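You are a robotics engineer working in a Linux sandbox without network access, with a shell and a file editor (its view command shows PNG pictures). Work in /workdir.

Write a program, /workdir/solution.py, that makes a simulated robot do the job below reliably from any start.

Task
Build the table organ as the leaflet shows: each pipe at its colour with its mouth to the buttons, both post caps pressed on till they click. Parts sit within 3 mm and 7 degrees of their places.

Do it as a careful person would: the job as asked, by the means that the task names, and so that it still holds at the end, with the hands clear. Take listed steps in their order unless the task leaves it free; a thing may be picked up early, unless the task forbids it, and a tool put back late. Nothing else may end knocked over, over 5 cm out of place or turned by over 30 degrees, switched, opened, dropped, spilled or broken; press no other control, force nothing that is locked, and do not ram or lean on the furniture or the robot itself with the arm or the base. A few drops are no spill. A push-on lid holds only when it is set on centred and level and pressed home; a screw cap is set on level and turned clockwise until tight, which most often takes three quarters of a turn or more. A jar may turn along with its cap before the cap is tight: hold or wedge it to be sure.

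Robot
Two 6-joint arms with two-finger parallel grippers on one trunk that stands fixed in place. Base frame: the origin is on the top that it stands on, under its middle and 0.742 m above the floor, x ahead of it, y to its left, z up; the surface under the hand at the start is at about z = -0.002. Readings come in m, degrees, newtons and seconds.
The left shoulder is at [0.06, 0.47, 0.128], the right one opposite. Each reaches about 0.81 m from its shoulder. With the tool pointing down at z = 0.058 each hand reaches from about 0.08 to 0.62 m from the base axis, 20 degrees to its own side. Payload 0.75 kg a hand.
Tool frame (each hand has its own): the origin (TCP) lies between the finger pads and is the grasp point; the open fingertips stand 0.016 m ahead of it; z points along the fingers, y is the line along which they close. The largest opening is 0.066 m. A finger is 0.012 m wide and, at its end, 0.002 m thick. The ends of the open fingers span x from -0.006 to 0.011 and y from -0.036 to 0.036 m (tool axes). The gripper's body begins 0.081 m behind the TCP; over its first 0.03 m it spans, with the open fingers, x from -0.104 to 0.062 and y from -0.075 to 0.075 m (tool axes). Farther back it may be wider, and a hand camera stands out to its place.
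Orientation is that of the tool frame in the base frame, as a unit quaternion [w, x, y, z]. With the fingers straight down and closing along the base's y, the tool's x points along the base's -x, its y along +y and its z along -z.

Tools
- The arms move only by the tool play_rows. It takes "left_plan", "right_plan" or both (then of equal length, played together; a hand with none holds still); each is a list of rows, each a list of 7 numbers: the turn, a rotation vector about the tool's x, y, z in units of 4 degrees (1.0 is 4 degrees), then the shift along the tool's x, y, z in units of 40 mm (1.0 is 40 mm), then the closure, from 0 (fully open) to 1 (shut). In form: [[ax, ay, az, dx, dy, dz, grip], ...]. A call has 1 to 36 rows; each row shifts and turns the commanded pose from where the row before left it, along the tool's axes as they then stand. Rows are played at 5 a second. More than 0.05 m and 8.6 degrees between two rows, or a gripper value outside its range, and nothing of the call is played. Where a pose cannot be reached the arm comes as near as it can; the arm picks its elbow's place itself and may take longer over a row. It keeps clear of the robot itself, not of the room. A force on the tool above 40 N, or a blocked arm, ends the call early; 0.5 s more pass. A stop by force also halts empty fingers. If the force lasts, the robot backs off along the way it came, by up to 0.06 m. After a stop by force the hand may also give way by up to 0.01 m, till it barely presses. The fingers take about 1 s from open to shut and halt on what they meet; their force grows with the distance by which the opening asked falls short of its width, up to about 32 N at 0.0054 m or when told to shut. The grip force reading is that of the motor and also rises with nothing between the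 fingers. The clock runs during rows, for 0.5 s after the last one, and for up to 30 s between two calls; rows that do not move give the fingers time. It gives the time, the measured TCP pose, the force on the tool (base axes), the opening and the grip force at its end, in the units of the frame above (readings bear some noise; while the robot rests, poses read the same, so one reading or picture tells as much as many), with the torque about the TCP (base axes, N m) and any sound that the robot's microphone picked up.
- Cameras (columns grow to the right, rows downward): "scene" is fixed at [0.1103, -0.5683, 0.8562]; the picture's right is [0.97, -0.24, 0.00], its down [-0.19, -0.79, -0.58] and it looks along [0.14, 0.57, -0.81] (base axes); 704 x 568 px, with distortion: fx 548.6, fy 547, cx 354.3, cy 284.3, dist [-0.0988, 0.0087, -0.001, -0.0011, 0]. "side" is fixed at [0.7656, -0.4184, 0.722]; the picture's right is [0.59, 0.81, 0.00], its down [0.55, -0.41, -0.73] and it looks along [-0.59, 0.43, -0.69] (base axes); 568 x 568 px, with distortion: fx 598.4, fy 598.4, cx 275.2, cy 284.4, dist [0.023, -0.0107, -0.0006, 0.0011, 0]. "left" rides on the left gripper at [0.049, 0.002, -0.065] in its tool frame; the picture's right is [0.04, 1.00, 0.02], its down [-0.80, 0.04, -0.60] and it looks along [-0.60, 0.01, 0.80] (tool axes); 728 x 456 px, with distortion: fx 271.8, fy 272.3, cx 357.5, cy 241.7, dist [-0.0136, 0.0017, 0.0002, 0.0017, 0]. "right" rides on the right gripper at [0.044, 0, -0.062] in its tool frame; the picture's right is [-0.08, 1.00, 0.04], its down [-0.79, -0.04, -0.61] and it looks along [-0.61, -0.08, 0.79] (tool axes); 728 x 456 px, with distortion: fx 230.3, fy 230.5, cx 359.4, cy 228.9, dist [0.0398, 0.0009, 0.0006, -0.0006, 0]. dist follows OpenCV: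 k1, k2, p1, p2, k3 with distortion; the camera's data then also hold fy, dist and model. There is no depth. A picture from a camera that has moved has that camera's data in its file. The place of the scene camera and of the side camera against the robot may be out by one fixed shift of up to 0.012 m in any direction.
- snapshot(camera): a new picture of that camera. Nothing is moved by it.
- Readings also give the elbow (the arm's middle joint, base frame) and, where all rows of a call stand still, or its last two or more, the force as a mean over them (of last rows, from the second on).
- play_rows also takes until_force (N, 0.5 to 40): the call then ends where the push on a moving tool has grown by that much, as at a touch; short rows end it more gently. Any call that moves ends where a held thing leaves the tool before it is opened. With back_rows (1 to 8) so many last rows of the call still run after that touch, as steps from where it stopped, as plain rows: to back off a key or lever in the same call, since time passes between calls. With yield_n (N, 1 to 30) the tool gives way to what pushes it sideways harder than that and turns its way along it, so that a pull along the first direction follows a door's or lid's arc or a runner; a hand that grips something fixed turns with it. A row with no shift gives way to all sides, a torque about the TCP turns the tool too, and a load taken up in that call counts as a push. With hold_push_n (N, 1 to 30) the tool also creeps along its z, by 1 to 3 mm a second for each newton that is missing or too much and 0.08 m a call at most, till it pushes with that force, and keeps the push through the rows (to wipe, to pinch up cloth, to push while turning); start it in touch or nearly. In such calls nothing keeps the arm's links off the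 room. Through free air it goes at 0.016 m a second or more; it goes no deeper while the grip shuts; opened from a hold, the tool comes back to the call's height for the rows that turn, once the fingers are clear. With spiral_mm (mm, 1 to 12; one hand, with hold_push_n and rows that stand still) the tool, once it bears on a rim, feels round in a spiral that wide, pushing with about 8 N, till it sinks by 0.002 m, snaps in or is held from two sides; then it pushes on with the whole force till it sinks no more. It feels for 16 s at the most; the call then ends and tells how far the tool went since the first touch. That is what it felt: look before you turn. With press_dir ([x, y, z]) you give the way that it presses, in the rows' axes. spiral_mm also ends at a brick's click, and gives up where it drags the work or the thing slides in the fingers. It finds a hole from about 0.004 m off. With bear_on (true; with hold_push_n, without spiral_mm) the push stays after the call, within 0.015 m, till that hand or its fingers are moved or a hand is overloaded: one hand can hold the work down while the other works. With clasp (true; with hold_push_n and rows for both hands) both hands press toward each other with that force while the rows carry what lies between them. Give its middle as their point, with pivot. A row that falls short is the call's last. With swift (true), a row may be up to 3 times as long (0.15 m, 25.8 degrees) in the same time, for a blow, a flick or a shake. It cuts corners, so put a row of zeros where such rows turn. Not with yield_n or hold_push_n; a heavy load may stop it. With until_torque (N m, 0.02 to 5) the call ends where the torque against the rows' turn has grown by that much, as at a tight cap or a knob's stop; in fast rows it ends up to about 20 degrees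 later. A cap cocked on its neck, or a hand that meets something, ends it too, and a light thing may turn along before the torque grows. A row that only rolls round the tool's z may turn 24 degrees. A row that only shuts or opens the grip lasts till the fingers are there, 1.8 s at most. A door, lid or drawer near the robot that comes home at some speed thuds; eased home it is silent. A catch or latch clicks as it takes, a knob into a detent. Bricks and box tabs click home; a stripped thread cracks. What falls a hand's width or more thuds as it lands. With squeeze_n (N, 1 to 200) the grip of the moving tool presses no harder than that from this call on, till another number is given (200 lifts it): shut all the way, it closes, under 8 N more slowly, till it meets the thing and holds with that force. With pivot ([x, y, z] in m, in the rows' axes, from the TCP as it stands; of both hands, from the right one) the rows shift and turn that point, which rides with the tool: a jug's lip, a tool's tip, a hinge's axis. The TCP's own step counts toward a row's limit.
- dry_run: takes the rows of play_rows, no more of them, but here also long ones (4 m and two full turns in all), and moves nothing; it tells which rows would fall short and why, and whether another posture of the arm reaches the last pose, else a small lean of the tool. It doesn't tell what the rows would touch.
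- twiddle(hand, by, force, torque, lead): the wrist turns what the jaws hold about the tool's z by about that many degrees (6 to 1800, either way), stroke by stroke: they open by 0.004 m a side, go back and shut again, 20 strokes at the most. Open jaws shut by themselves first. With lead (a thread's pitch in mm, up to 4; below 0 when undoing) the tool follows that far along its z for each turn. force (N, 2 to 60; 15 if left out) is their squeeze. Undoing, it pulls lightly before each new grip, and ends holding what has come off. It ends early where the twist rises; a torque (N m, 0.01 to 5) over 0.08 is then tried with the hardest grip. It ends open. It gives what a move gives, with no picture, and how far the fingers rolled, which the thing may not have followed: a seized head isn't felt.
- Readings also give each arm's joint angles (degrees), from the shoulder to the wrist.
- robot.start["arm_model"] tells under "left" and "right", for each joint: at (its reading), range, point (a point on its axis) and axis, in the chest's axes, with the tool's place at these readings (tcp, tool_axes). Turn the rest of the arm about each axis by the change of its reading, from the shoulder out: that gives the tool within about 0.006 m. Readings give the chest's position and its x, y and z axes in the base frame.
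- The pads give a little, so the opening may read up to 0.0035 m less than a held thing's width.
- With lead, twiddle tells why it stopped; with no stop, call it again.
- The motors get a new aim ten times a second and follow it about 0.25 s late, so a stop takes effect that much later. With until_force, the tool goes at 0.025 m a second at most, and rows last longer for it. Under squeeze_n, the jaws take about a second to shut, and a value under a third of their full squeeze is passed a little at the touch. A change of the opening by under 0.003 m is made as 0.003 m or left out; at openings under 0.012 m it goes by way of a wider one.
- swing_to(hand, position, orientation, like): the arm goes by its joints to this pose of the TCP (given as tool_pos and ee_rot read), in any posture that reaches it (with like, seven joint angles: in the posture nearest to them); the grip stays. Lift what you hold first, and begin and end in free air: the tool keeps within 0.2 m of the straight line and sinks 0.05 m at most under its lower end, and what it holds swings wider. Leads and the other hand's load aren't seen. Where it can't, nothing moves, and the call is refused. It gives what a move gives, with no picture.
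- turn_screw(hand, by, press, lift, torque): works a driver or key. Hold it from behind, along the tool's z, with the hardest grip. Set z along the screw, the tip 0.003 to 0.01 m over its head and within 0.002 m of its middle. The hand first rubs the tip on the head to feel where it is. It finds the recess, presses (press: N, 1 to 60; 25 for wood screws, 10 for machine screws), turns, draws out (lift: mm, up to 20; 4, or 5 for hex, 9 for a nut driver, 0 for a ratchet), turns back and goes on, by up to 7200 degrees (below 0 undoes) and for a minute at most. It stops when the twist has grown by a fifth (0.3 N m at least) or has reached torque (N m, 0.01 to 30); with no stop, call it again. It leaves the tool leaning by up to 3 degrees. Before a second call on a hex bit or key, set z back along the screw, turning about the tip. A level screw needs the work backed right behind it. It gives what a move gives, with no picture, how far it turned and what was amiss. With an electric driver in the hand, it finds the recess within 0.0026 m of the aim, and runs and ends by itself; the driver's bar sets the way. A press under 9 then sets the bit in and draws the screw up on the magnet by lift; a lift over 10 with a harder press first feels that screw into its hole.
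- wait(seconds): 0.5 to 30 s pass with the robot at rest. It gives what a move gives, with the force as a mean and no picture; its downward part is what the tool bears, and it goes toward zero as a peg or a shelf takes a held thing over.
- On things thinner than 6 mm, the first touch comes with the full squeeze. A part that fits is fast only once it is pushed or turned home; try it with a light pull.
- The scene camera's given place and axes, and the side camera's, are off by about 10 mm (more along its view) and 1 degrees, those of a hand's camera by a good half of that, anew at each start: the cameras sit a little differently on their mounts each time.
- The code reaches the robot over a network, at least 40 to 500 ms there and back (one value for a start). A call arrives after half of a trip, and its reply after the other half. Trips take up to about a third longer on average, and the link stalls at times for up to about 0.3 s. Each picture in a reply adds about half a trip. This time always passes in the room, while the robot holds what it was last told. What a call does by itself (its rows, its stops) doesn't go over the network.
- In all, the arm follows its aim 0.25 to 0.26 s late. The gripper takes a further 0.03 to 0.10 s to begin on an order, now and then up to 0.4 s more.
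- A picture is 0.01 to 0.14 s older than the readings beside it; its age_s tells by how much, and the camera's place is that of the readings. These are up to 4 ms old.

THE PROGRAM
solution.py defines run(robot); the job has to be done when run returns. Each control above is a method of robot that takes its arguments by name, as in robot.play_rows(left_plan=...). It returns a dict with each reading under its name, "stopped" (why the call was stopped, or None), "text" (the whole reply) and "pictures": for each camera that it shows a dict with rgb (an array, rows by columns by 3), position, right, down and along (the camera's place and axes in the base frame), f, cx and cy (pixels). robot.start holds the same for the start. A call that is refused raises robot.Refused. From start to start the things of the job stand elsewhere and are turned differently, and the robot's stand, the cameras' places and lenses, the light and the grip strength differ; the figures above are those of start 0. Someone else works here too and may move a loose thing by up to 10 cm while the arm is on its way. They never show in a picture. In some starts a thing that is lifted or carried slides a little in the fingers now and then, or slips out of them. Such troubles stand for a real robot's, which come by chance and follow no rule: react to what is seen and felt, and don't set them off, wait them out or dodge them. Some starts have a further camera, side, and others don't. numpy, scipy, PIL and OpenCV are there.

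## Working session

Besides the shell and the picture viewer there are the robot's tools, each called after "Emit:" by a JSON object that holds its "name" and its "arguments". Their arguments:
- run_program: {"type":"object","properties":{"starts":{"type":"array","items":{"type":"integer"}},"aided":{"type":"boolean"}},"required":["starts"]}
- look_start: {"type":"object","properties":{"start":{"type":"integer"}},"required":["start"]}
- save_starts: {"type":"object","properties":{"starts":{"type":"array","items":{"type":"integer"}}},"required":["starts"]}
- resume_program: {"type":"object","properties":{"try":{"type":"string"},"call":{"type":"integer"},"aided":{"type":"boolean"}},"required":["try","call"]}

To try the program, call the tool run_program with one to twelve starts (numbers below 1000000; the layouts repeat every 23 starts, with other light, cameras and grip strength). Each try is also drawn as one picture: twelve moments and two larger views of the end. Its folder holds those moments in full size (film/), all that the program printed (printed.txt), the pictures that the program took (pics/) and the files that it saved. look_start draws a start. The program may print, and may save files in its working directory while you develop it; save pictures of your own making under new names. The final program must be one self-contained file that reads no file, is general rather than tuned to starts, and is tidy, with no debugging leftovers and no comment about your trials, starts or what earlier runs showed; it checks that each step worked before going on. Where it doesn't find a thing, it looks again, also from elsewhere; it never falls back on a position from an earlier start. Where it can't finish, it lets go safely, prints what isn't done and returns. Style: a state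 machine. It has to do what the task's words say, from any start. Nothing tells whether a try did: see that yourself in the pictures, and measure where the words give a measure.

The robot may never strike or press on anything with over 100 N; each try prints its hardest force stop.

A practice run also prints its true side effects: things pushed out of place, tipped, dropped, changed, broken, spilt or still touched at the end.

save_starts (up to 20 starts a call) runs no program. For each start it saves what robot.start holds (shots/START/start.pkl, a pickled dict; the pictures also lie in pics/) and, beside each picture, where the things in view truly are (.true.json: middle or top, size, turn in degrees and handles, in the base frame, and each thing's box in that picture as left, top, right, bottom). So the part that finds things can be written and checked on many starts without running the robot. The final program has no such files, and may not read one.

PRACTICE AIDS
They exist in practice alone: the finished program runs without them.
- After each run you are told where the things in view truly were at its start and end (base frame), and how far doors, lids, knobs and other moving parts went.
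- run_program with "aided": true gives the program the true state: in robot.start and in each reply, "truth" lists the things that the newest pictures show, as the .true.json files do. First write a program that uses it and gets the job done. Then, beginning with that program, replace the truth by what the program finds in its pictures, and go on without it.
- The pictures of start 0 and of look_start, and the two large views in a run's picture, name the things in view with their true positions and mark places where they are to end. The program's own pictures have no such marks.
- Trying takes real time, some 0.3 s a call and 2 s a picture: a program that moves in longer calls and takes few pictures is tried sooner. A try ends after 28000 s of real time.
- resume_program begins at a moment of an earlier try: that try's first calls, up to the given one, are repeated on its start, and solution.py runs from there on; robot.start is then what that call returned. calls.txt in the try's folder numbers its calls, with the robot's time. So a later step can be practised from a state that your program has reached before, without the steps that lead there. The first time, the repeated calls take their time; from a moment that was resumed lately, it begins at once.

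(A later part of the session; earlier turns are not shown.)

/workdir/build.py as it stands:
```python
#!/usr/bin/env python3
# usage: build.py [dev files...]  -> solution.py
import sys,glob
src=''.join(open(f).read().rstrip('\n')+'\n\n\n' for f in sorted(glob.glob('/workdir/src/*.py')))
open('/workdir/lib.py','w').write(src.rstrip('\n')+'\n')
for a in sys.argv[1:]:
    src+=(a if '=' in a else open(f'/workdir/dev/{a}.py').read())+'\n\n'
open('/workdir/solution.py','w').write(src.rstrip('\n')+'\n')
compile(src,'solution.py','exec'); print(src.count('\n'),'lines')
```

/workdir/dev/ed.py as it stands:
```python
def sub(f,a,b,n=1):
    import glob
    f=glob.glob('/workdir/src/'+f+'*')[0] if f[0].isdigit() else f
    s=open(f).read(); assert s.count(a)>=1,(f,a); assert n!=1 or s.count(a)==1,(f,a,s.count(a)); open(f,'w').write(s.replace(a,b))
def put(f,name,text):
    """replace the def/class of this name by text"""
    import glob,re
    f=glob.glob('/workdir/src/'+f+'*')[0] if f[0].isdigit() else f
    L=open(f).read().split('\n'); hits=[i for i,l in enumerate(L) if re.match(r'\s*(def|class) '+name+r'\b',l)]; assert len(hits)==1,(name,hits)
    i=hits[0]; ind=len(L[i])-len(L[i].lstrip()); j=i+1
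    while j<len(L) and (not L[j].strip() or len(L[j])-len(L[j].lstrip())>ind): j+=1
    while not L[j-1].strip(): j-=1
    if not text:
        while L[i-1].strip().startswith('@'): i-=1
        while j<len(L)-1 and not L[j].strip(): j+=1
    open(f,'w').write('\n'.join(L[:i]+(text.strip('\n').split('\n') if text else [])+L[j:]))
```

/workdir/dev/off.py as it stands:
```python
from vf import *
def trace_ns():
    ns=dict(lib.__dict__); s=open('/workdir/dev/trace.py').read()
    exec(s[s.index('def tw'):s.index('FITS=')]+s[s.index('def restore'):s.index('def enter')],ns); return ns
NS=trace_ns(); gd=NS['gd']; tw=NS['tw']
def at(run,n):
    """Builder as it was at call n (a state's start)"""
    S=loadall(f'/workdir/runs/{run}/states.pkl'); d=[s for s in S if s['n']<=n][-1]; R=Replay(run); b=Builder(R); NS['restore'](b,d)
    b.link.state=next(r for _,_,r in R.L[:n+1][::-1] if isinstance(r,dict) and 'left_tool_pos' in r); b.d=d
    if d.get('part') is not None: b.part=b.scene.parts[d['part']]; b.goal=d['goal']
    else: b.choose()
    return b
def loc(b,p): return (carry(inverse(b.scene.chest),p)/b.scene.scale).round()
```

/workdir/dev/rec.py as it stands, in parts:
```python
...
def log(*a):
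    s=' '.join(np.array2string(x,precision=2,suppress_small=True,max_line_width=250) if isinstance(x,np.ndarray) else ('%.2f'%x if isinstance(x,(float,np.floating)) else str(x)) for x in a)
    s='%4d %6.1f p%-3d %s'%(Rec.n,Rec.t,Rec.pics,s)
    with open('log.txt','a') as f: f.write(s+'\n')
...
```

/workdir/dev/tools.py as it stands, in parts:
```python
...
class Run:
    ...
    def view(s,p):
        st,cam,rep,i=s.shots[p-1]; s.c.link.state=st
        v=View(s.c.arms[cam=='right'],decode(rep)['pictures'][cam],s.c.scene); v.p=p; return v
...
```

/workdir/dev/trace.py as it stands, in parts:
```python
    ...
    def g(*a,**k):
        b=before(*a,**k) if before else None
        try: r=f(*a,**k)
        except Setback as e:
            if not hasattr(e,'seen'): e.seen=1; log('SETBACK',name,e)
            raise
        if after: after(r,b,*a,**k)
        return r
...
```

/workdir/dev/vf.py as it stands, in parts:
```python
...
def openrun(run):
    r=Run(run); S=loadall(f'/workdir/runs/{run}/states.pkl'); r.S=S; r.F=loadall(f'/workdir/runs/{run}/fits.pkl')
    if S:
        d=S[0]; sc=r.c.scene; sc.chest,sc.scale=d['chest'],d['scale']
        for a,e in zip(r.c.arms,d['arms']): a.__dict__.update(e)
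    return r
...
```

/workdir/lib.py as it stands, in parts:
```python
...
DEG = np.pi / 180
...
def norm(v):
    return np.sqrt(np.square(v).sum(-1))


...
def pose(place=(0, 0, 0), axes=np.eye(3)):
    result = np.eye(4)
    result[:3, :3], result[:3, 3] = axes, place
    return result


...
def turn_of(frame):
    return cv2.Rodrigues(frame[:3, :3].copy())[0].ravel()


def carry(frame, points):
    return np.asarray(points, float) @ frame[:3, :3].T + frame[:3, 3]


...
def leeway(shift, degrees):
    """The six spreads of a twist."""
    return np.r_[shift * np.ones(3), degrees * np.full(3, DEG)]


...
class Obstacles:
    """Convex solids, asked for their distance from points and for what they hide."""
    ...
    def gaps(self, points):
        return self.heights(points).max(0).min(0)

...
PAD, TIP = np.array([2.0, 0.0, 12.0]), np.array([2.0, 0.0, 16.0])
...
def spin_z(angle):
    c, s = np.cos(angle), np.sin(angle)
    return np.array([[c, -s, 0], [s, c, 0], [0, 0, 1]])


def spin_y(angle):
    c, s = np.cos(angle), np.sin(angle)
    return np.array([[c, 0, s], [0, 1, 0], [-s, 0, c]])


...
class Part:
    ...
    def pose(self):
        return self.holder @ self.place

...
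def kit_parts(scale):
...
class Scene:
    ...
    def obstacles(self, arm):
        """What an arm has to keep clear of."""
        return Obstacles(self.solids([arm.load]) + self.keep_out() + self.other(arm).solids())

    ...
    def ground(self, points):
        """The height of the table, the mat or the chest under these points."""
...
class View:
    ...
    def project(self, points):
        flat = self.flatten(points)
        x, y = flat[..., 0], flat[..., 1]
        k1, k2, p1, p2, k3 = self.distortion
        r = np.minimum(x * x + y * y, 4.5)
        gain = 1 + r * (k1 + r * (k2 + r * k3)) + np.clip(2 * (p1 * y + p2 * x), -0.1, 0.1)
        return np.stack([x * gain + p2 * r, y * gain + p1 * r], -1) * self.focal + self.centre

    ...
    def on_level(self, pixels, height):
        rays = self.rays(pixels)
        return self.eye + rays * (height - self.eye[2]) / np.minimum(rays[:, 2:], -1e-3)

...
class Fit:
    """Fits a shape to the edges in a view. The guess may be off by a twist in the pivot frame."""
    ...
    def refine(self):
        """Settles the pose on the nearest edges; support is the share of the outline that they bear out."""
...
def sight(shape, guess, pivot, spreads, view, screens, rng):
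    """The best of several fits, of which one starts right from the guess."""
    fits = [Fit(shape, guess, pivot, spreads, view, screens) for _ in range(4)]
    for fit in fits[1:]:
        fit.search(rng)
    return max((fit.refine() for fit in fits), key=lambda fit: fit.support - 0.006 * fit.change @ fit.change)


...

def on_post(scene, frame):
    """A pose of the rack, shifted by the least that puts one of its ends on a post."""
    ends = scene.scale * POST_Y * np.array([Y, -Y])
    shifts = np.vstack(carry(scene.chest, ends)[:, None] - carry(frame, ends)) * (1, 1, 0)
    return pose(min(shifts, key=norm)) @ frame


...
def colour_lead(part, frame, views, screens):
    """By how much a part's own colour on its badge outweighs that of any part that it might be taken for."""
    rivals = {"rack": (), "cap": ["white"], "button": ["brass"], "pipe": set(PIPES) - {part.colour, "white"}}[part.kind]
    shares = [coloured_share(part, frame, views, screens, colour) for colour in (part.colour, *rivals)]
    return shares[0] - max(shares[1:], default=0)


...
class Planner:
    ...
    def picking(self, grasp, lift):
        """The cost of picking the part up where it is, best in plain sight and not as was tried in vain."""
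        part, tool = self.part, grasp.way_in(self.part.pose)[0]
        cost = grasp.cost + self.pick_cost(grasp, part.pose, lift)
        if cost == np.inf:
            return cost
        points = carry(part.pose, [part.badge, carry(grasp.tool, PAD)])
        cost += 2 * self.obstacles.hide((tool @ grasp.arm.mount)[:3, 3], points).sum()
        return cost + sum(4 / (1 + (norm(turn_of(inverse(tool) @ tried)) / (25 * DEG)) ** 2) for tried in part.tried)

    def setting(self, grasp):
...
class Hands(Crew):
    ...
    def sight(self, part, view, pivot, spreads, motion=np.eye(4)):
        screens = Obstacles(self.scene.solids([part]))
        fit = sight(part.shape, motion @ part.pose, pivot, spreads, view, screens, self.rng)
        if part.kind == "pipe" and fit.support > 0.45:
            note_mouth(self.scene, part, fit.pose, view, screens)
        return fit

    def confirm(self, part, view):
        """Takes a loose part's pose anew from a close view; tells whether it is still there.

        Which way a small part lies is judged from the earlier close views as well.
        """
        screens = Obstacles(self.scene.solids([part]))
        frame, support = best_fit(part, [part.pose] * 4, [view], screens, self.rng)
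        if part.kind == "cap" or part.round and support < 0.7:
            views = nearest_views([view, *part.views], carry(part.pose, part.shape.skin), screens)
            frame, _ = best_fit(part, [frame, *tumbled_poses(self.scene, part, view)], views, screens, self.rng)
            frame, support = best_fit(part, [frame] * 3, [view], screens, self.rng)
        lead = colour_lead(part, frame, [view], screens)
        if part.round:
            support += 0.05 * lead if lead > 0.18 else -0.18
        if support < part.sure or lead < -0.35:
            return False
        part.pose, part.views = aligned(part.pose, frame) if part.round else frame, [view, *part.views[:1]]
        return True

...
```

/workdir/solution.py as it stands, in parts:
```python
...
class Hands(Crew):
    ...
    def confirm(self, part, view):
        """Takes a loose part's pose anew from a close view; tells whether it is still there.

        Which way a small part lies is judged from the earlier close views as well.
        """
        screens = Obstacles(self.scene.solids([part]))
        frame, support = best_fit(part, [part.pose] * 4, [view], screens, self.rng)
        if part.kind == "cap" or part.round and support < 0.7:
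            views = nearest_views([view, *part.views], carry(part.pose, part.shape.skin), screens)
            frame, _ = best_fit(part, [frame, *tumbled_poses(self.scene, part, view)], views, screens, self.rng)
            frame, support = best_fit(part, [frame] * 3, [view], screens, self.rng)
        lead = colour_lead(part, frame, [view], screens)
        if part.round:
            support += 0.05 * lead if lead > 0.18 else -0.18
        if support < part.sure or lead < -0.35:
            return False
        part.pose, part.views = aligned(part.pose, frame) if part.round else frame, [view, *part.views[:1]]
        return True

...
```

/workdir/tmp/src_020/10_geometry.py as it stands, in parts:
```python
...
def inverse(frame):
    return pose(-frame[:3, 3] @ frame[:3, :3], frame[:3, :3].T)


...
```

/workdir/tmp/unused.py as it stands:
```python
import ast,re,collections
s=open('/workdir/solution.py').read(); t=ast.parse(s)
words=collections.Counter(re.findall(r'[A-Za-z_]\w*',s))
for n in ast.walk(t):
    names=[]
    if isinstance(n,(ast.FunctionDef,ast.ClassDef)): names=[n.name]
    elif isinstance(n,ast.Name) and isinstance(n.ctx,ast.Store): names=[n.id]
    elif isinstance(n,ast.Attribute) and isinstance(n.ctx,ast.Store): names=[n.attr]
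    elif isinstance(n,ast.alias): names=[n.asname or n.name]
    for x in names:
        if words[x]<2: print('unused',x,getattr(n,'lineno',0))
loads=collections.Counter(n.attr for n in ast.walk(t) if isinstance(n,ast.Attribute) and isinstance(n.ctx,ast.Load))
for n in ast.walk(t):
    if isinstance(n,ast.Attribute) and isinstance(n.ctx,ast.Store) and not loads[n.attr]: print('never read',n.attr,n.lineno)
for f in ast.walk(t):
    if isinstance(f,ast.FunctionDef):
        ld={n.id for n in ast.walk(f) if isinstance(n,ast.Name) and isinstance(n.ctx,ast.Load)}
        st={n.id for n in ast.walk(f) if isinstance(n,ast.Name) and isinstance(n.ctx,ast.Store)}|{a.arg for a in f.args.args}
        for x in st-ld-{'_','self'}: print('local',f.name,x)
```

```bash
cd /workdir && ./lg 036_start20 843 890 "TEXT|travel|  sight|measure" | cut -c1-140; grep "spot blue" runs/036_start20/log.txt | head -2; echo; ./lg 036_start20 180 208 "TEXT|travel|  sight|SETBACK chain|STATE" | cut -c1-140; echo;  ./lg 036_start20 410 560 "TEXT|travel|  sight|SETBACK chain|STATE|True NO" | cut -c1-140; echo; ./lg 036_start20 640 672 "TEXT|travel|  sight|SETBACK chain|STATE" | cut -c1-140; cat pics
```

```text
844 p219 feel moved [-0.3 0.4 -45.2] False
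846 p221 STATE release teal pipe cpu 153
848 p221 line r 38 err(tool) [-1.2 0.2 0.1 0.0 -0.0 0.1]
848 p221 STATE inspect teal pipe cpu 153
850 p223 board [-0.3 0.1 0. 0. 0. 0.0]
850 p223 mouth False [6. 0. -6. -6.] [6. 0. -6. -6.]
850 p223 STATE pick blue pipe cpu 154
850 p223 mouth False [0.7 -0.2 0. -0.1] [0.7 -0.2 0. -0.1]
850 p223 chain l(h36 p45 a-90) meeting r(h103 p45 a90)
854 p224 confirm True [-0.9 1.8 3.2] [2.1 0.4 0.1] [40.5 318.5 -43.8]
855 p224 line l 19 err(tool) [2.2 0.7 -1.3 0.1 0.2 -0.2]
856 p224 line l 17 err(tool) [0.9 -0.0 -0.4 -0.4 0.0 -0.1]
857 p224 grip l 39.10
857 p224 SETBACK pick the fingers missed the blue pipe
857 p224 STATE recover blue pipe cpu 155
860 p224 line l 25 err(tool) [-1.2 -0.6 2.3 0.1 -0. -0.0]
862 p224 line r 25 err(tool) [0.5 0.4 -0.4 0.1 0.1 -0.1]
866 p225 board [0.1 -0.1 0. 0. 0. -0.0]
869 p226 confirm True [-1.6 -1.4 -1.0] [-2.8 -0.0 -0.2] [37.6 314.5 -44.9]
869 p226 STATE pick blue pipe cpu 156
869 p226 mouth False [0.7 -0.2 0. -0.1] [0.7 -0.2 0. -0.1]
869 p226 chain l(h81 p-30 a90) meeting r(h36 p115 a90) resting r(h103 p-45 a-90)
874 p227 confirm True [1.3 0.7 -2.8] [1.1 -0.4 0.0] [39.8 316.1 -47.8]
875 p227 line l 40 err(tool) [1.0 -1.0 -1.5 0.0 0.2 0.3]
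876 p227 line l 28 err(tool) [-1.2 0.2 0.2 0.1 0.0 -0.0]
877 p227 grip l 18.00
878 p227 line l 60 err(tool) [-0.8 1.5 1.6 -0.5 -0.0 -0.1]
879 p228 STATE plan blue pipe cpu 160
880 p229 chain l(h78 p-28 a90) meeting r(h36 p115 a90) resting r(h103 p-45 a-90)
880 p229 STATE hand_over blue pipe cpu 161
887 p231 line r 17 err(tool) [-0.8 -1.4 -1.3 0.3 -0.0 0.1]
888 p231 line r 13 err(tool) [-0.2 -0.9 0.2 -0.2 0.1 0.0]
889 p231 grip r 18.30
 118  240.8 p36  spot blue pipe True [ 34. 318. -47.] [ 0.01 -0.    1.  ] [ 0.75 -0.21  0.   -0.11]

181 p52 spot green pipe True NO
181 p52 spot green pipe False [-107. 7. -39.] [0.1 -0.9 0.0] [0. 0. 0. -1.2]
184 p53 confirm True [2.3 -1.8 -6.0] [0.1 -1.2 -0.7] [-103.6 4.8 -45.4]
190 p55 mouth True [0. 0. 0. -1.2] [0. 0. -2.1 -1.4]
190 p55 SETBACK pick the green pipe cannot be taken where it is
196 p56 board [0.5 0.2 0. 0. 0. 0.2]
199 p57 confirm True [-0.4 1.1 3.5] [4.2 2. 1.4] [-106.4 6.5 -36.0]
207 p59 mouth False [0. 0. -2.1 -1.4] [0. 0. -3.3 -2.8]
207 p59 chain r(h6 p-90 a30) meeting l(h104 p30 a-90)

417 p110 spot orange pipe False NO
420 p111 spot orange pipe False [-14. 124. 19.] [0.2 -0.9 -0.0] [0. -0.1 0. 0.]
423 p112 confirm False [0. 0. 0.] [0. 0. 0.] [-14. 124.3 18.8]
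428 p113 confirm True [4.2 0.3 12.6] [3.8 8. 1.9] [-11.1 122.7 40.3]
437 p116 mouth False [0. -0.1 0. 0.] [0. -0.1 0. 0.]
437 p116 chain r(h6 p-90 a-105) meeting l(h103 p30 a-90)
443 p117 confirm False [0. 0. 0.] [0. 0. 0.] [-11.1 122.7 40.3]
443 p117 SETBACK pick the orange pipe was not seen in its place
446 p117 line r 25 err(tool) [-0.4 1.2 1.6 -0.2 0.2 0.0]
451 p118 board [0.0 0.0 0. 0. 0. 0.]
454 p119 confirm False [0. 0. 0.] [0. 0. 0.] [-11.1 122.7 40.3]
457 p120 confirm False [0. 0. 0.] [0. 0. 0.] [-11.1 122.7 40.3]
463 p122 spot orange pipe False [-262. 70. -37.] [0.9 0.1 0.2] [0. 0. 0. 0.]
466 p123 confirm False [0. 0. 0.] [0. 0. 0.] [-262.0 69.8 -36.9]
469 p124 confirm False [0. 0. 0.] [0. 0. 0.] [-262.0 69.8 -36.9]
472 p125 spot orange pipe False [-32. -32. 8.] [-0.2 0.9 0.1] [0.2 0. 0. -0.2]
475 p126 confirm False [0. 0. 0.] [0. 0. 0.] [-32.2 -31.6 7.5]
478 p127 confirm False [0. 0. 0.] [0. 0. 0.] [-32.2 -31.6 7.5]
484 p128 spot orange pipe False [145. 10. 56.] [-1. 0.0 -0.0] [0. 0. 0. 0.]
487 p129 confirm False [0. 0. 0.] [0. 0. 0.] [145.2 10.3 56.4]
490 p130 confirm False [0. 0. 0.] [0. 0. 0.] [145.2 10.3 56.4]
493 p131 spot orange pipe False [15. -203. -7.] [-0.2 0.9 0.2] [0. 0. 0. 0.]
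496 p132 confirm False [0. 0. 0.] [0. 0. 0.] [15.3 -203.4 -7.2]
499 p133 confirm False [0. 0. 0.] [0. 0. 0.] [15.3 -203.4 -7.2]
502 p134 spot orange pipe False [-12. 109. 13.] [0.2 -0.9 -0.0] [0. 0. -1.0 -0.9]
507 p135 confirm True [5.5 5.4 4.7] [-1.6 1.1 -2.2] [-1.9 113.6 16.2]
516 p138 mouth False [0. 0. -1.0 -0.9] [0. 0. -1.0 -0.9]
516 p138 chain l(h6 p90 a-120) meeting r(h126 p65 a90)
520 p139 confirm False [0. 0. 0.] [0. 0. 0.] [-1.9 113.6 16.2]
520 p139 SETBACK pick the orange pipe was not seen in its place
523 p139 line l 25 err(tool) [-0.3 0.9 0. -0.1 -0.2 -0.0]
527 p140 board [-0. 0.0 0. 0. 0. -0.0]
530 p141 confirm False [0. 0. 0.] [0. 0. 0.] [-1.9 113.6 16.2]
533 p142 confirm False [0. 0. 0.] [0. 0. 0.] [-1.9 113.6 16.2]
539 p144 spot orange pipe False [-269. 61. 0.] [0.9 0.1 0.0] [0. 0. 0. 0.]
542 p145 confirm False [0. 0. 0.] [0. 0. 0.] [-268.5 61.3 0.1]
545 p146 confirm False [0. 0. 0.] [0. 0. 0.] [-268.5 61.3 0.1]
548 p147 spot orange pipe False [-120. 14. -40.] [0.1 -0.9 0.0] [0. 0. 0. -1.7]
551 p148 confirm True [0.0 2.9 2.6] [1.6 -0.0 0.4] [-120.3 16.9 -35.2]
556 p149 mouth False [0. 0. 0. -1.7] [0.9 0. 0. -1.9]
556 p149 chain r(h6 p-90 a105) meeting l(h103 p30 a-90)
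560 p150 confirm True [-1.0 -1.2 0.7] [0.2 -0.2 -0.1] [-121.4 15.8 -34.2]

646 p171 spot red pipe True NO
646 p171 spot red pipe False [-112. 39. -15.] [0.1 -0.9 0.0] [0.4 0. 0. -1.2]
649 p172 confirm True [3.5 -0.8 -7.1] [0.0 0.1 -0.1] [-108.4 37.9 -22.3]
649 p172 mouth False [0.4 0. 0. -1.2] [0.4 0. 0. -1.2]
649 p172 chain l(h167 p115 a-90) resting l(h123 p-45 a90)
655 p173 confirm True [7.2 3.6 -22.1] [-8.0 5.6 -0.1] [-101.6 38.8 -57.2]
655 p173 mouth False [0.4 0. 0. -1.2] [0.4 0. 0. -1.2]
655 p173 SETBACK pick the red pipe cannot be taken where it is
660 p174 board [0.2 -0.0 0. 0. 0. -0.0]
663 p175 confirm True [0.8 -5.9 4.8] [1.4 -2.2 1.3] [-103.4 32.9 -50.4]
663 p175 mouth False [0.4 0. 0. -1.2] [0.4 0. 0. -1.2]
663 p175 SETBACK pick the red pipe cannot be taken where it is
667 p176 board [0.0 -0.2 0. 0. 0. -0.0]
670 p177 confirm True [0.5 -1.7 2.4] [4.8 -0.7 0.5] [-103.7 32.4 -40.2]
670 p177 mouth False [0.4 0. 0. -1.2] [0.4 0. 0. -1.2]
670 p177 chain r(h6 p-90 a120) meeting l(h101 p30 a-90)cat: pics: Is a directory
```

```bash
cd /workdir && python3 - <<'E'
import glob,re
tot=0
for f in sorted(glob.glob('runs/0*/log.txt')):
    L=open(f).read().split('\n')
    for i,l in enumerate(L):
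        if ('STOPPED' in l and 'left the tool' in l) or ('SETBACK' in l and 'has left the fingers' in l and not any('DROP' in x for x in L[max(0,i-30):i])):
            st=next((x for x in L[i::-1] if 'STATE' in x),''); g=next((x for x in L[i::-1] if ' grip ' in x),None)
            nx=next((x for x in L[i:] if 'confirm True' in x),'')
            m=re.findall(r'\[[^\]]*\]',nx)
            print(f[5:-8],l.split()[0],' '.join(st.split()[4:7]),'dt %.0f'%(float(l.split()[1])-float(g.split()[1])) if g else '',re.sub(r'\.\d*| (?= )','',m[-1]) if m else '')
E
cat src/60_fit.py
```

```text
018_start0 563 pick right cap dt 2 [ 33 209 -48]
020_start14 176 recover left cap dt 29 [ 6 138 73]
020_start14 243 present left cap dt 5 [-17 71 5]
020_start17 1132 lay_down button 1 dt 56 [-135 -167 -36]
021_start13 175 recover left cap dt 34 [-128 -327 -34]
021_start14 748 pick white pipe dt 2 [-121 28 -36]
021_start17 157 present left cap dt 5 [-153 236 -40]
022_start37 688 pick white pipe dt 3 [-127 31 -36]
024_start29 153 pick left cap dt 2 [-210 248 -34]
025_start53 222 pick left cap dt 2 [-190 236 -36]
025_start54 381 hand_over red pipe dt 19 [-245 -176 -45]
029_start88 165 present rack cpu dt 5 [-92 18 0]
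030_start95 127 present rack cpu dt 4 [-164 -26 -36]
# ---------------------------------------------------------------- fitting shapes to pictures

class Fit:
    """Fits a shape to the edges in a view. The guess may be off by a twist in the pivot frame."""

    def __init__(self, shape, guess, pivot, spreads, view, screens):
        self.shape, self.guess, self.pivot, self.spreads = shape, guess, pivot, spreads
        self.view, self.screens = view, screens
        self.change, self.support, self.count, self.covariance = np.zeros(6), 0.0, 0, np.diag(spreads ** 2)

    @property
    def motion(self):
        return self.pivot @ twist(self.change * self.spreads) @ inverse(self.pivot)

    @property
    def pose(self):
        return self.motion @ self.guess

    def outline(self):
        """The pixels of the shape's edges, their normals, their motion as the pose changes, and their variances."""
        view, axes = self.view, self.pivot[:3, :3].T[:, None]
        points, ways = self.shape.edges(self.pose, view.eye)
        shown = view.shows(points, self.screens)
        points, pixels = points[shown], view.project(points[shown])
        along = unit(view.project(points + 0.01 * ways[shown]) - pixels)
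        motions = np.concatenate([axes + 0 * points, np.cross(axes, points - carry(self.motion, self.pivot[:3, 3]))])
        shifts = view.project(points + 1e-3 * motions * self.spreads[:, None, None]) - pixels
        return pixels, along[:, ::-1] * (1, -1), 1e3 * shifts, 0.4 + (0.35 * view.focal[0] / view.depth(points)) ** 2

    def search(self, rng, trials=500):
        """Finds the pose roughly, by ever narrower random trials."""
        scatter, distances = np.eye(6), self.view.edge_distances
        for _ in range(5):
            pixels, normals, shifts, _ = self.outline()
            if len(pixels) < 6:
                break
            steps = np.vstack([np.zeros(6), rng.normal(size=(trials, 6)) @ np.linalg.cholesky(scatter).T])
            some = rng.permutation(len(pixels))[:150]
            moves = np.tensordot(steps, shifts[:, some], 1)
            cells = (pixels[some] + 0.5 + moves).astype(int)
            directions = np.round(np.arctan2(normals[some, 1], normals[some, 0]) * 12 / np.pi).astype(int) % 12
            index = np.ravel_multi_index((directions, cells[..., 1], cells[..., 0]), distances.shape, "clip")
            merits = 1 / (1 + (np.arange(256) / (4 + 1.2 * np.abs((moves[:50] * normals[some]).sum(-1)).mean())) ** 2)
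            scores = merits[distances.ravel()[index]].mean(1) - 0.004 * np.square(self.change + steps).sum(1)
            best = steps[np.argsort(-scores)[:20]]
            self.change = self.change + best[0]
            scatter = 0.1 * scatter + 0.45 * (best - best[0]).T @ (best - best[0]) / len(best)
        return self

    def refine(self):
        """Settles the pose on the nearest edges; support is the share of the outline that they bear out."""
        for reach in (3, 2, 1.5, 1.5):
            pixels, normals, shifts, variances = self.outline()
            self.support, self.count = 0.0, len(pixels)
            if self.count < 6:
                break
            offsets, step = self.view.edge_offsets(pixels, normals, reach), np.zeros(6)
            seen = np.isfinite(offsets)
            terms, offsets = (shifts * normals).sum(-1).T[seen], offsets[seen]
            for width in np.geomspace(0.8 * reach, 0.4 * reach, 4):
                weights = (1 + ((offsets - terms @ step) / width) ** 2) ** -1.5 / variances[seen]
                firmness = terms.T * weights @ terms + np.eye(6)
                step = np.linalg.solve(firmness, terms.T * weights @ offsets - self.change)
            self.change = self.change + step
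            self.support = np.exp(-np.square(offsets - terms @ step)).sum() / (self.count + 6)
            self.covariance = np.linalg.inv(firmness) * np.outer(self.spreads, self.spreads)
        return self


def sight(shape, guess, pivot, spreads, view, screens, rng):
    """The best of several fits, of which one starts right from the guess."""
    fits = [Fit(shape, guess, pivot, spreads, view, screens) for _ in range(4)]
    for fit in fits[1:]:
        fit.search(rng)
    return max((fit.refine() for fit in fits), key=lambda fit: fit.support - 0.006 * fit.change @ fit.change)
```

```bash
cd /workdir && cat dev/vf.py; cat dev/cf.py | head -20; grep -n "def on_level" -A6 src/50_view.py; grep -n "def project" -A10 src/50_view.py
```

```text
# vf.py run cols size pics...   (pic or pic:half or pic:f for full)
from tools import *
def loadall(f):
    f=open(f,'rb'); out=[]
    try:
        while 1: out.append(pickle.load(f))
    except Exception: return out
def openrun(run):
    r=Run(run); S=loadall(f'/workdir/runs/{run}/states.pkl'); r.S=S; r.F=loadall(f'/workdir/runs/{run}/fits.pkl')
    if S:
        d=S[0]; sc=r.c.scene; sc.chest,sc.scale=d['chest'],d['scale']
        for a,e in zip(r.c.arms,d['arms']): a.__dict__.update(e)
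    return r
if __name__=='__main__':
    r=openrun(sys.argv[1]); cols,size=int(sys.argv[2]),int(sys.argv[3]); sc=r.c.scene
    shapes={p.name:p.shape for p in kit_parts(sc.scale)}; shapes['chest chest']=shapes['brown chest']=chest_shape(sc.scale); ims=[];lab=[]
    for a in sys.argv[4:]:
        p,_,h=a.partition(':'); p=int(p); v=r.view(p); last={}
        for f in r.F:
            if f[2]==p: last[f[1]]=f
        items=[(shapes[f[1]],f[3],Obstacles(f[5])) for f in last.values() if f[3] is not None]
        if h=='f' or not items: ims.append(draw(v,items,364,size,np.array([364,228]))[int(size*.18):int(size*.82)])
        else: ims.append(draw(v,items[::-1],float(h) if h else None,size))
        lab.append('%d%s '%(p,v.arm.side[0])+' '.join('%.2f'%f[4] for f in last.values()))
    mont(ims,'/workdir/tmp/m.png',cols,None,lab)
# cf.py kind runs... : failed confirms (first of each series)
from vf import *
ims=[];lab=[]
for run in sys.argv[2:]:
    r=openrun(run); sc=r.c.scene; shapes={p.name:p.shape for p in kit_parts(sc.scale)}; lastp=-9
    for f in r.F:
        if f[0]=='confirm' and not f[4] and sys.argv[1] in f[1]:
            if f[2]>lastp+2:
                v=r.view(f[2]); c=v.project(carry(f[3],Z*shapes[f[1]].length*.7))
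                ims.append(draw(v,[(shapes[f[1]],f[3],Obstacles(f[5]))],130,225,c)); lab.append('%s %d%s %s'%(run[9:],f[2],v.arm.side[0],(carry(inverse(sc.chest),f[3][:3,3])/sc.scale).round().astype(int)))
            lastp=f[2]
print(len(ims)); mont(ims[:35],'/workdir/tmp/m.png',7,None,lab[:35])
41:    def on_level(self, pixels, height):
42-        rays = self.rays(pixels)
43-        return self.eye + rays * (height - self.eye[2]) / np.minimum(rays[:, 2:], -1e-3)
44-
45-    def frames(self, pixels, border=3):
46-        return np.all((pixels > border) & (pixels < np.array(self.rgb.shape[1::-1]) - 1 - border), -1)
47-
28:    def project(self, points):
29-        flat = self.flatten(points)
30-        x, y = flat[..., 0], flat[..., 1]
31-        k1, k2, p1, p2, k3 = self.distortion
32-        r = np.minimum(x * x + y * y, 4.5)
33-        gain = 1 + r * (k1 + r * (k2 + r * k3)) + np.clip(2 * (p1 * y + p2 * x), -0.1, 0.1)
34-        return np.stack([x * gain + p2 * r, y * gain + p1 * r], -1) * self.focal + self.centre
35-
36-    def rays(self, pixels):
37-        seen = ((np.array(pixels, float) - self.centre) / self.focal).reshape(-1, 1, 2)
38-        flat = cv2.undistortPointsIter(seen, np.eye(3), self.distortion, None, None, (3, 30, 1e-8))[:, 0]
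```

```bash
cd /workdir && cat > tmp/e5.py <<'E'
from ed import *
sub('65','''def on_post(scene, frame):''','''def laid_flat(scene, part, frame, view):
    """A pose of a pipe, slid along the lines of sight till one of its faces lies on the ground."""
    ends = carry(frame, [0 * Z, part.badge])
    toe, badge = view.on_level(view.project(ends), scene.ground(ends.mean(0)) + part.shape.width / 2)
    along = spin_z(np.arctan2(badge[1] - toe[1], badge[0] - toe[0])) @ spin_y(np.pi / 2)
    poses = [pose(badge, along @ spin_z(face * np.pi / 2)) @ pose(-part.badge) for face in range(4)]
    return min(poses, key=lambda flat: norm(turn_of(inverse(frame) @ flat)))


def on_post(scene, frame):''')
sub('75','''        if cost == np.inf:
            return cost
        points = carry(part.pose, [part.badge, carry(grasp.tool, PAD)])
''','''        points = carry(part.pose, [part.badge, carry(grasp.tool, PAD)])
        if cost == np.inf or self.obstacles.gaps(points)[1] < 0:
            return np.inf
''')
E
./py tmp/e5.py && python3 build.py && cat > dev/flat.py <<'E'
# flat.py runs : free against flat fits of lying pipes
from off import *
for run in sys.argv[1:]:
    r=openrun(run); sc=r.c.scene; parts={p.name:p for p in kit_parts(sc.scale)}; rng=np.random.default_rng(0)
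    for f in r.F:
        if f[0]=='confirm' and 'pipe' in f[1] and abs(f[3][2,2])<0.4 and f[4]:
            d=[s for s in r.S if s['pics']<=f[2]][-1]; sc.chest,sc.slide=d['chest'],d.get('slide',np.eye(4))
            p=parts[f[1]]; v=r.view(f[2]); scr=Obstacles(f[5])
            s0=Fit(p.shape,f[3],pose(carry(f[3],p.badge)),leeway(3.5,4),v,scr).refine().support
            g=laid_flat(sc,p,f[3],v); fit=sight(p.shape,g,pose(carry(g,p.badge)),leeway((3,3,1.5),(0.7,0.7,2)),v,scr,rng)
            L=lambda F:'%s %4.0f'%((carry(inverse(sc.chest),F[:3,3])/sc.scale).round().astype(int),carry(inverse(sc.chest)@F,p.badge)[2]/sc.scale)
            print(run[9:],f[2],f[1][:3],'free %.2f'%s0,L(f[3]),'flat %.2f'%fit.support,L(fit.pose),'roll %.0f'%(turn_of(inverse(fit.pose)@f[3])[2]/DEG))
E
(./py dev/flat.py 036_start20 > tmp/a.txt & ./py dev/flat.py 036_start133 036_start129 > tmp/b.txt; wait); cat tmp/a.txt tmp/b.txt | sed 's/  */ /g'
```

```text
2476 lines
20 53 gre free 0.70 [-104 5 -45] -34 flat 0.69 [-108 5 -35] -35 roll 2
20 57 gre free 0.79 [-106 7 -36] -36 flat 0.75 [-108 4 -34] -34 roll 1
20 60 gre free 0.81 [-108 5 -35] -37 flat 0.76 [-108 5 -35] -34 roll 0
20 88 yel free 0.87 [-106 -8 -35] -35 flat 0.87 [-106 -8 -35] -35 roll 1
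20 91 yel free 0.80 [-106 -7 -36] -36 flat 0.80 [-106 -7 -36] -36 roll -0
20 113 ora free 0.57 [-11 123 40] 12 flat 0.57 [ 4 124 9] 10 roll 0
20 135 ora free 0.54 [ -2 114 16] 12 flat 0.49 [ -2 114 16] 11 roll 6
20 148 ora free 0.79 [-120 17 -35] -36 flat 0.79 [-120 17 -35] -35 roll 0
20 150 ora free 0.79 [-121 16 -34] -35 flat 0.79 [-122 16 -34] -34 roll 0
20 172 red free 0.63 [-108 38 -22] -9 flat 0.69 [-103 25 -37] -37 roll 4
20 173 red free 0.62 [-102 39 -57] -20 flat 0.74 [-104 25 -38] -37 roll -2
20 175 red free 0.59 [-103 33 -50] -17 flat 0.78 [-104 38 -38] -36 roll 0
20 177 red free 0.53 [-104 32 -40] -22 flat 0.61 [-103 38 -44] -36 roll 1
20 178 red free 0.65 [-106 24 -33] -24 flat 0.55 [-114 0 -35] -34 roll 2
20 207 tea free 0.77 [-101 -68 -38] -36 flat 0.77 [-102 -68 -37] -36 roll -0
20 210 tea free 0.79 [-103 -69 -36] -36 flat 0.76 [-104 -69 -35] -35 roll -0
20 235 blu free 0.85 [-125 -193 -35] -35 flat 0.85 [-126 -192 -35] -35 roll -0
20 257 pur free 0.76 [-116 11 -35] -36 flat 0.76 [-115 11 -35] -36 roll 0
20 259 pur free 0.76 [-116 11 -34] -35 flat 0.76 [-115 11 -35] -35 roll 1
133 74 yel free 0.85 [-106 6 -35] -35 flat 0.85 [-106 6 -35] -35 roll 0
133 77 yel free 0.81 [-106 6 -35] -36 flat 0.79 [-106 6 -35] -35 roll 0
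133 104 ora free 0.69 [-112 -86 -34] -35 flat 0.69 [-112 -86 -34] -34 roll -2
133 107 ora free 0.76 [-111 -86 -36] -35 flat 0.74 [-111 -86 -35] -35 roll -1
133 126 red free 0.66 [-120 25 -46] 5 flat 0.84 [-119 23 -35] -36 roll 2
133 130 red free 0.58 [-119 26 -44] -0 flat 0.48 [-120 44 -30] -33 roll -2
133 136 red free 0.72 [-117 26 -39] -32 flat 0.69 [-119 23 -35] -35 roll 1
133 139 red free 0.81 [-120 23 -35] -35 flat 0.78 [-120 23 -35] -35 roll 1
133 167 tea free 0.73 [-105 4 -34] -37 flat 0.74 [-105 4 -34] -35 roll 0
133 169 tea free 0.70 [-105 4 -34] -36 flat 0.36 [-103 -18 -36] -35 roll -0
133 190 blu free 0.80 [-116 -43 -34] -35 flat 0.79 [-116 -43 -34] -35 roll -0
133 206 pur free 0.62 [-115 29 -25] -17 flat 0.80 [-115 17 -34] -34 roll 0
133 209 pur free 0.69 [-116 18 -33] -23 flat 0.76 [-115 17 -34] -34 roll -2
133 210 pur free 0.71 [-115 17 -34] -30 flat 0.71 [-115 17 -34] -34 roll -3
129 53 gre free 0.75 [-106 1 -34] -33 flat 0.75 [-106 1 -34] -34 roll -0
129 56 gre free 0.82 [-106 2 -35] -35 flat 0.80 [-106 2 -35] -34 roll 0
129 94 ora free 0.91 [-108 15 -35] -32 flat 0.91 [-108 15 -35] -34 roll -0
129 97 ora free 0.78 [-107 15 -35] -35 flat 0.77 [-107 15 -35] -34 roll 0
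129 125 red free 0.83 [-112 44 -36] -35 flat 0.83 [-112 43 -36] -35 roll 1
129 128 red free 0.85 [-113 43 -35] -37 flat 0.83 [-113 43 -35] -35 roll 1
129 150 tea free 0.83 [-124 1 -35] -34 flat 0.83 [-124 1 -35] -34 roll 0
129 152 tea free 0.78 [-123 1 -34] -34 flat 0.78 [-123 1 -34] -34 roll -1
129 171 blu free 0.80 [-108 9 -36] -35 flat 0.79 [-108 9 -35] -35 roll -1
129 173 blu free 0.70 [-108 9 -34] -34 flat 0.69 [-108 9 -34] -34 roll -1
129 209 whi free 0.76 [-122 38 -35] -33 flat 0.76 [-122 38 -35] -34 roll 0
```

```bash
cd /workdir && cat > tmp/e6.py <<'E'
from ed import *
sub('80','''        lead = colour_lead(part, frame, [view], screens)
''','''        if part.kind == "pipe" and abs(frame[2, 2]) < 0.4:
            flat = flat_fit(part, frame, view, screens, self.rng)
            if flat.support > support:
                frame, support = flat.pose, flat.support
        lead = colour_lead(part, frame, [view], screens)
''')
put('65','laid_flat','''def flat_fit(part, frame, view, screens, rng):
    """Fits a pipe anew from a pose that is slid along the lines of sight till a face lies on the ground."""
    ends = carry(frame, [0 * Z, part.badge])
    toe, badge = view.on_level(view.project(ends), view.scene.ground(ends.mean(0)) + part.shape.width / 2)
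    along = spin_z(np.arctan2(badge[1] - toe[1], badge[0] - toe[0])) @ spin_y(np.pi / 2)
    guesses = [pose(badge, along @ spin_z(face * np.pi / 2)) @ pose(-part.badge) for face in range(4)]
    guess = min(guesses, key=lambda guess: norm(turn_of(inverse(frame) @ guess)))
    return sight(part.shape, guess, pose(badge), leeway((3, 3, 1.5), (0.7, 0.7, 2)), view, screens, rng)
''')
sub('dev/flat.py',"g=laid_flat(sc,p,f[3],v); fit=sight(p.shape,g,pose(carry(g,p.badge)),leeway((3,3,1.5),(0.7,0.7,2)),v,scr,rng)","fit=flat_fit(p,f[3],v,scr,rng)")
E
./py tmp/e6.py && python3 build.py && (./py dev/flat.py $(ls runs | grep -E "^029|^024") > tmp/a.txt 2>&1 & ./py dev/flat.py $(ls runs | grep -E "^025") > tmp/b.txt 2>&1; wait); cat tmp/a.txt tmp/b.txt | sed 's/  */ /g'
```

```text
2481 lines
29 137 blu free 0.83 [-111 -195 -35] -37 flat 0.81 [-112 -195 -35] -36 roll -0
29 204 yel free 0.71 [-176 -3 -33] -44 flat 0.80 [-174 -4 -39] -40 roll -13
29 207 yel free 0.77 [-174 -7 -33] -46 flat 0.70 [-172 -6 -35] -38 roll -0
31 237 yel free 0.85 [-176 16 -34] -46 flat 0.78 [-174 16 -37] -41 roll 0
31 239 yel free 0.87 [-175 16 -34] -44 flat 0.69 [-172 16 -36] -41 roll 0
31 257 yel free 0.83 [-181 -19 -20] -35 flat 0.62 [-179 -22 -26] -32 roll -1
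31 258 yel free 0.71 [-183 -19 -16] -33 flat 0.60 [-180 -17 -22] -29 roll -5
31 276 yel free 0.62 [-166 -10 2] 26 flat 0.42 [-120 22 -34] -34 roll 1
31 278 yel free 0.69 [-167 -8 11] 24 flat 0.53 [-97 0 -35] -34 roll 3
31 311 yel free 0.76 [-188 36 -35] -47 flat 0.79 [-191 40 -45] -44 roll 2
31 314 yel free 0.79 [-188 37 -33] -40 flat 0.71 [-186 39 -34] -38 roll 4
31 327 yel free 0.62 [-187 53 -50] -25 flat 0.77 [-192 49 -43] -42 roll 4
48 174 whi free 0.78 [-158 -92 -34] -36 flat 0.75 [-158 -93 -34] -36 roll -0
48 210 yel free 0.78 [-157 80 -30] -27 flat 0.72 [-157 83 -30] -29 roll 1
48 217 yel free 0.80 [-157 -71 -34] -37 flat 0.77 [-157 -72 -34] -37 roll 0
48 224 yel free 0.82 [-155 -73 -34] -37 flat 0.78 [-155 -74 -34] -37 roll -0
48 231 yel free 0.81 [-157 -74 -34] -37 flat 0.79 [-157 -75 -34] -36 roll 0
48 238 yel free 0.80 [-158 -72 -34] -37 flat 0.79 [-158 -73 -34] -36 roll -0
48 245 yel free 0.80 [-159 -73 -34] -37 flat 0.78 [-159 -74 -34] -36 roll 1
48 252 yel free 0.81 [-157 -72 -34] -37 flat 0.76 [-157 -73 -34] -37 roll -0
48 259 yel free 0.81 [-157 -72 -34] -37 flat 0.76 [-157 -74 -34] -36 roll 0
73 120 tea free 0.79 [-105 -195 -35] -36 flat 0.77 [-105 -195 -35] -35 roll 0
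73 151 pur free 0.77 [-151 -90 -35] -36 flat 0.76 [-151 -90 -35] -35 roll 1
73 165 whi free 0.76 [-117 -185 -35] -33 flat 0.75 [-117 -185 -34] -34 roll -1
75 155 blu free 0.80 [-112 190 -36] -38 flat 0.80 [-113 189 -36] -36 roll 0
76 150 pur free 0.77 [-115 36 -34] -34 flat 0.77 [-114 37 -34] -34 roll -0
76 164 whi free 0.81 [-114 -35 -35] -35 flat 0.81 [-114 -35 -35] -35 roll 0
77 138 blu free 0.81 [-102 192 -34] -36 flat 0.82 [-102 192 -35] -35 roll 0
78 163 whi free 0.81 [-120 38 -34] -34 flat 0.80 [-120 38 -34] -34 roll -0
79 87 yel free 0.78 [-157 -78 -32] -27 flat 0.68 [-157 -77 -29] -30 roll 0
80 151 blu free 0.84 [-111 -195 -35] -36 flat 0.83 [-111 -195 -35] -36 roll -0
80 165 pur free 0.76 [-120 -190 -35] -35 flat 0.77 [-120 -190 -35] -35 roll 1
86 157 pur free 0.85 [-116 -42 -36] -34 flat 0.85 [-116 -42 -36] -35 roll 1
86 174 whi free 0.79 [-118 -189 -38] -36 flat 0.77 [-119 -189 -35] -35 roll -1
88 168 tea free 0.83 [-108 198 -34] -35 flat 0.83 [-108 197 -34] -35 roll -0
88 200 pur free 0.68 [-123 276 -35] -35 flat 0.68 [-123 276 -35] -35 roll -1
88 203 pur free 0.71 [-123 275 -34] -35 flat 0.70 [-123 275 -34] -34 roll -0
88 217 whi free 0.78 [-117 184 -35] -35 flat 0.78 [-117 184 -35] -35 roll -0
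46 156 blu free 0.85 [-158 -84 -34] -36 flat 0.85 [-158 -84 -35] -36 roll 0
46 172 pur free 0.83 [-158 -91 -35] -36 flat 0.82 [-158 -92 -35] -36 roll 0
50 133 tea free 0.83 [-112 -197 -35] -36 flat 0.82 [-113 -197 -35] -36 roll 0
50 163 pur free 0.80 [-157 -91 -35] -36 flat 0.77 [-157 -91 -35] -35 roll 1
50 177 whi free 0.81 [-124 -187 -34] -36 flat 0.80 [-124 -187 -35] -35 roll -0
53 164 pur free 0.80 [-159 206 -34] -35 flat 0.80 [-159 206 -34] -35 roll 0
53 178 whi free 0.81 [-121 -38 -35] -35 flat 0.81 [-120 -38 -35] -35 roll 1
54 114 red free 0.75 [-246 -176 -46] -30 flat 0.48 [-249 -174 -44] -43 roll -22
54 115 red free 0.79 [-246 -175 -44] -28 flat 0.43 [-249 -180 -47] -43 roll -22
54 142 blu free 0.82 [-104 204 -34] -35 flat 0.82 [-103 205 -34] -35 roll -1
54 143 blu free 0.78 [-104 204 -34] -35 flat 0.82 [-104 204 -34] -34 roll 1
55 170 whi free 0.73 [-196 -113 -35] -35 flat 0.73 [-196 -113 -35] -35 roll -0
56 90 yel free 0.80 [-156 -78 -31] -26 flat 0.68 [-156 -77 -29] -30 roll 1
56 153 pur free 0.77 [-119 -41 -35] -35 flat 0.75 [-119 -40 -35] -35 roll 1
58 140 blu free 0.83 [-115 194 -36] -37 flat 0.82 [-116 193 -36] -36 roll -0
58 154 pur free 0.81 [-118 189 -35] -37 flat 0.80 [-119 189 -36] -36 roll 0
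59 170 whi free 0.78 [-124 39 -34] -34 flat 0.75 [-123 39 -35] -35 roll -0
60 131 tea free 0.82 [-111 48 -35] -36 flat 0.81 [-111 48 -35] -35 roll 0
60 145 blu free 0.82 [-114 195 -36] -36 flat 0.81 [-114 194 -36] -36 roll 0
60 178 whi free 0.80 [-103 -150 -35] -36 flat 0.78 [-104 -150 -35] -35 roll -0
61 144 blu free 0.81 [-118 -198 -35] -36 flat 0.81 [-118 -198 -35] -36 roll -0
61 158 pur free 0.79 [-115 190 -35] -36 flat 0.78 [-116 190 -35] -36 roll -0
62 145 blu free 0.80 [-157 66 -33] -28 flat 0.71 [-158 68 -33] -29 roll 0
```

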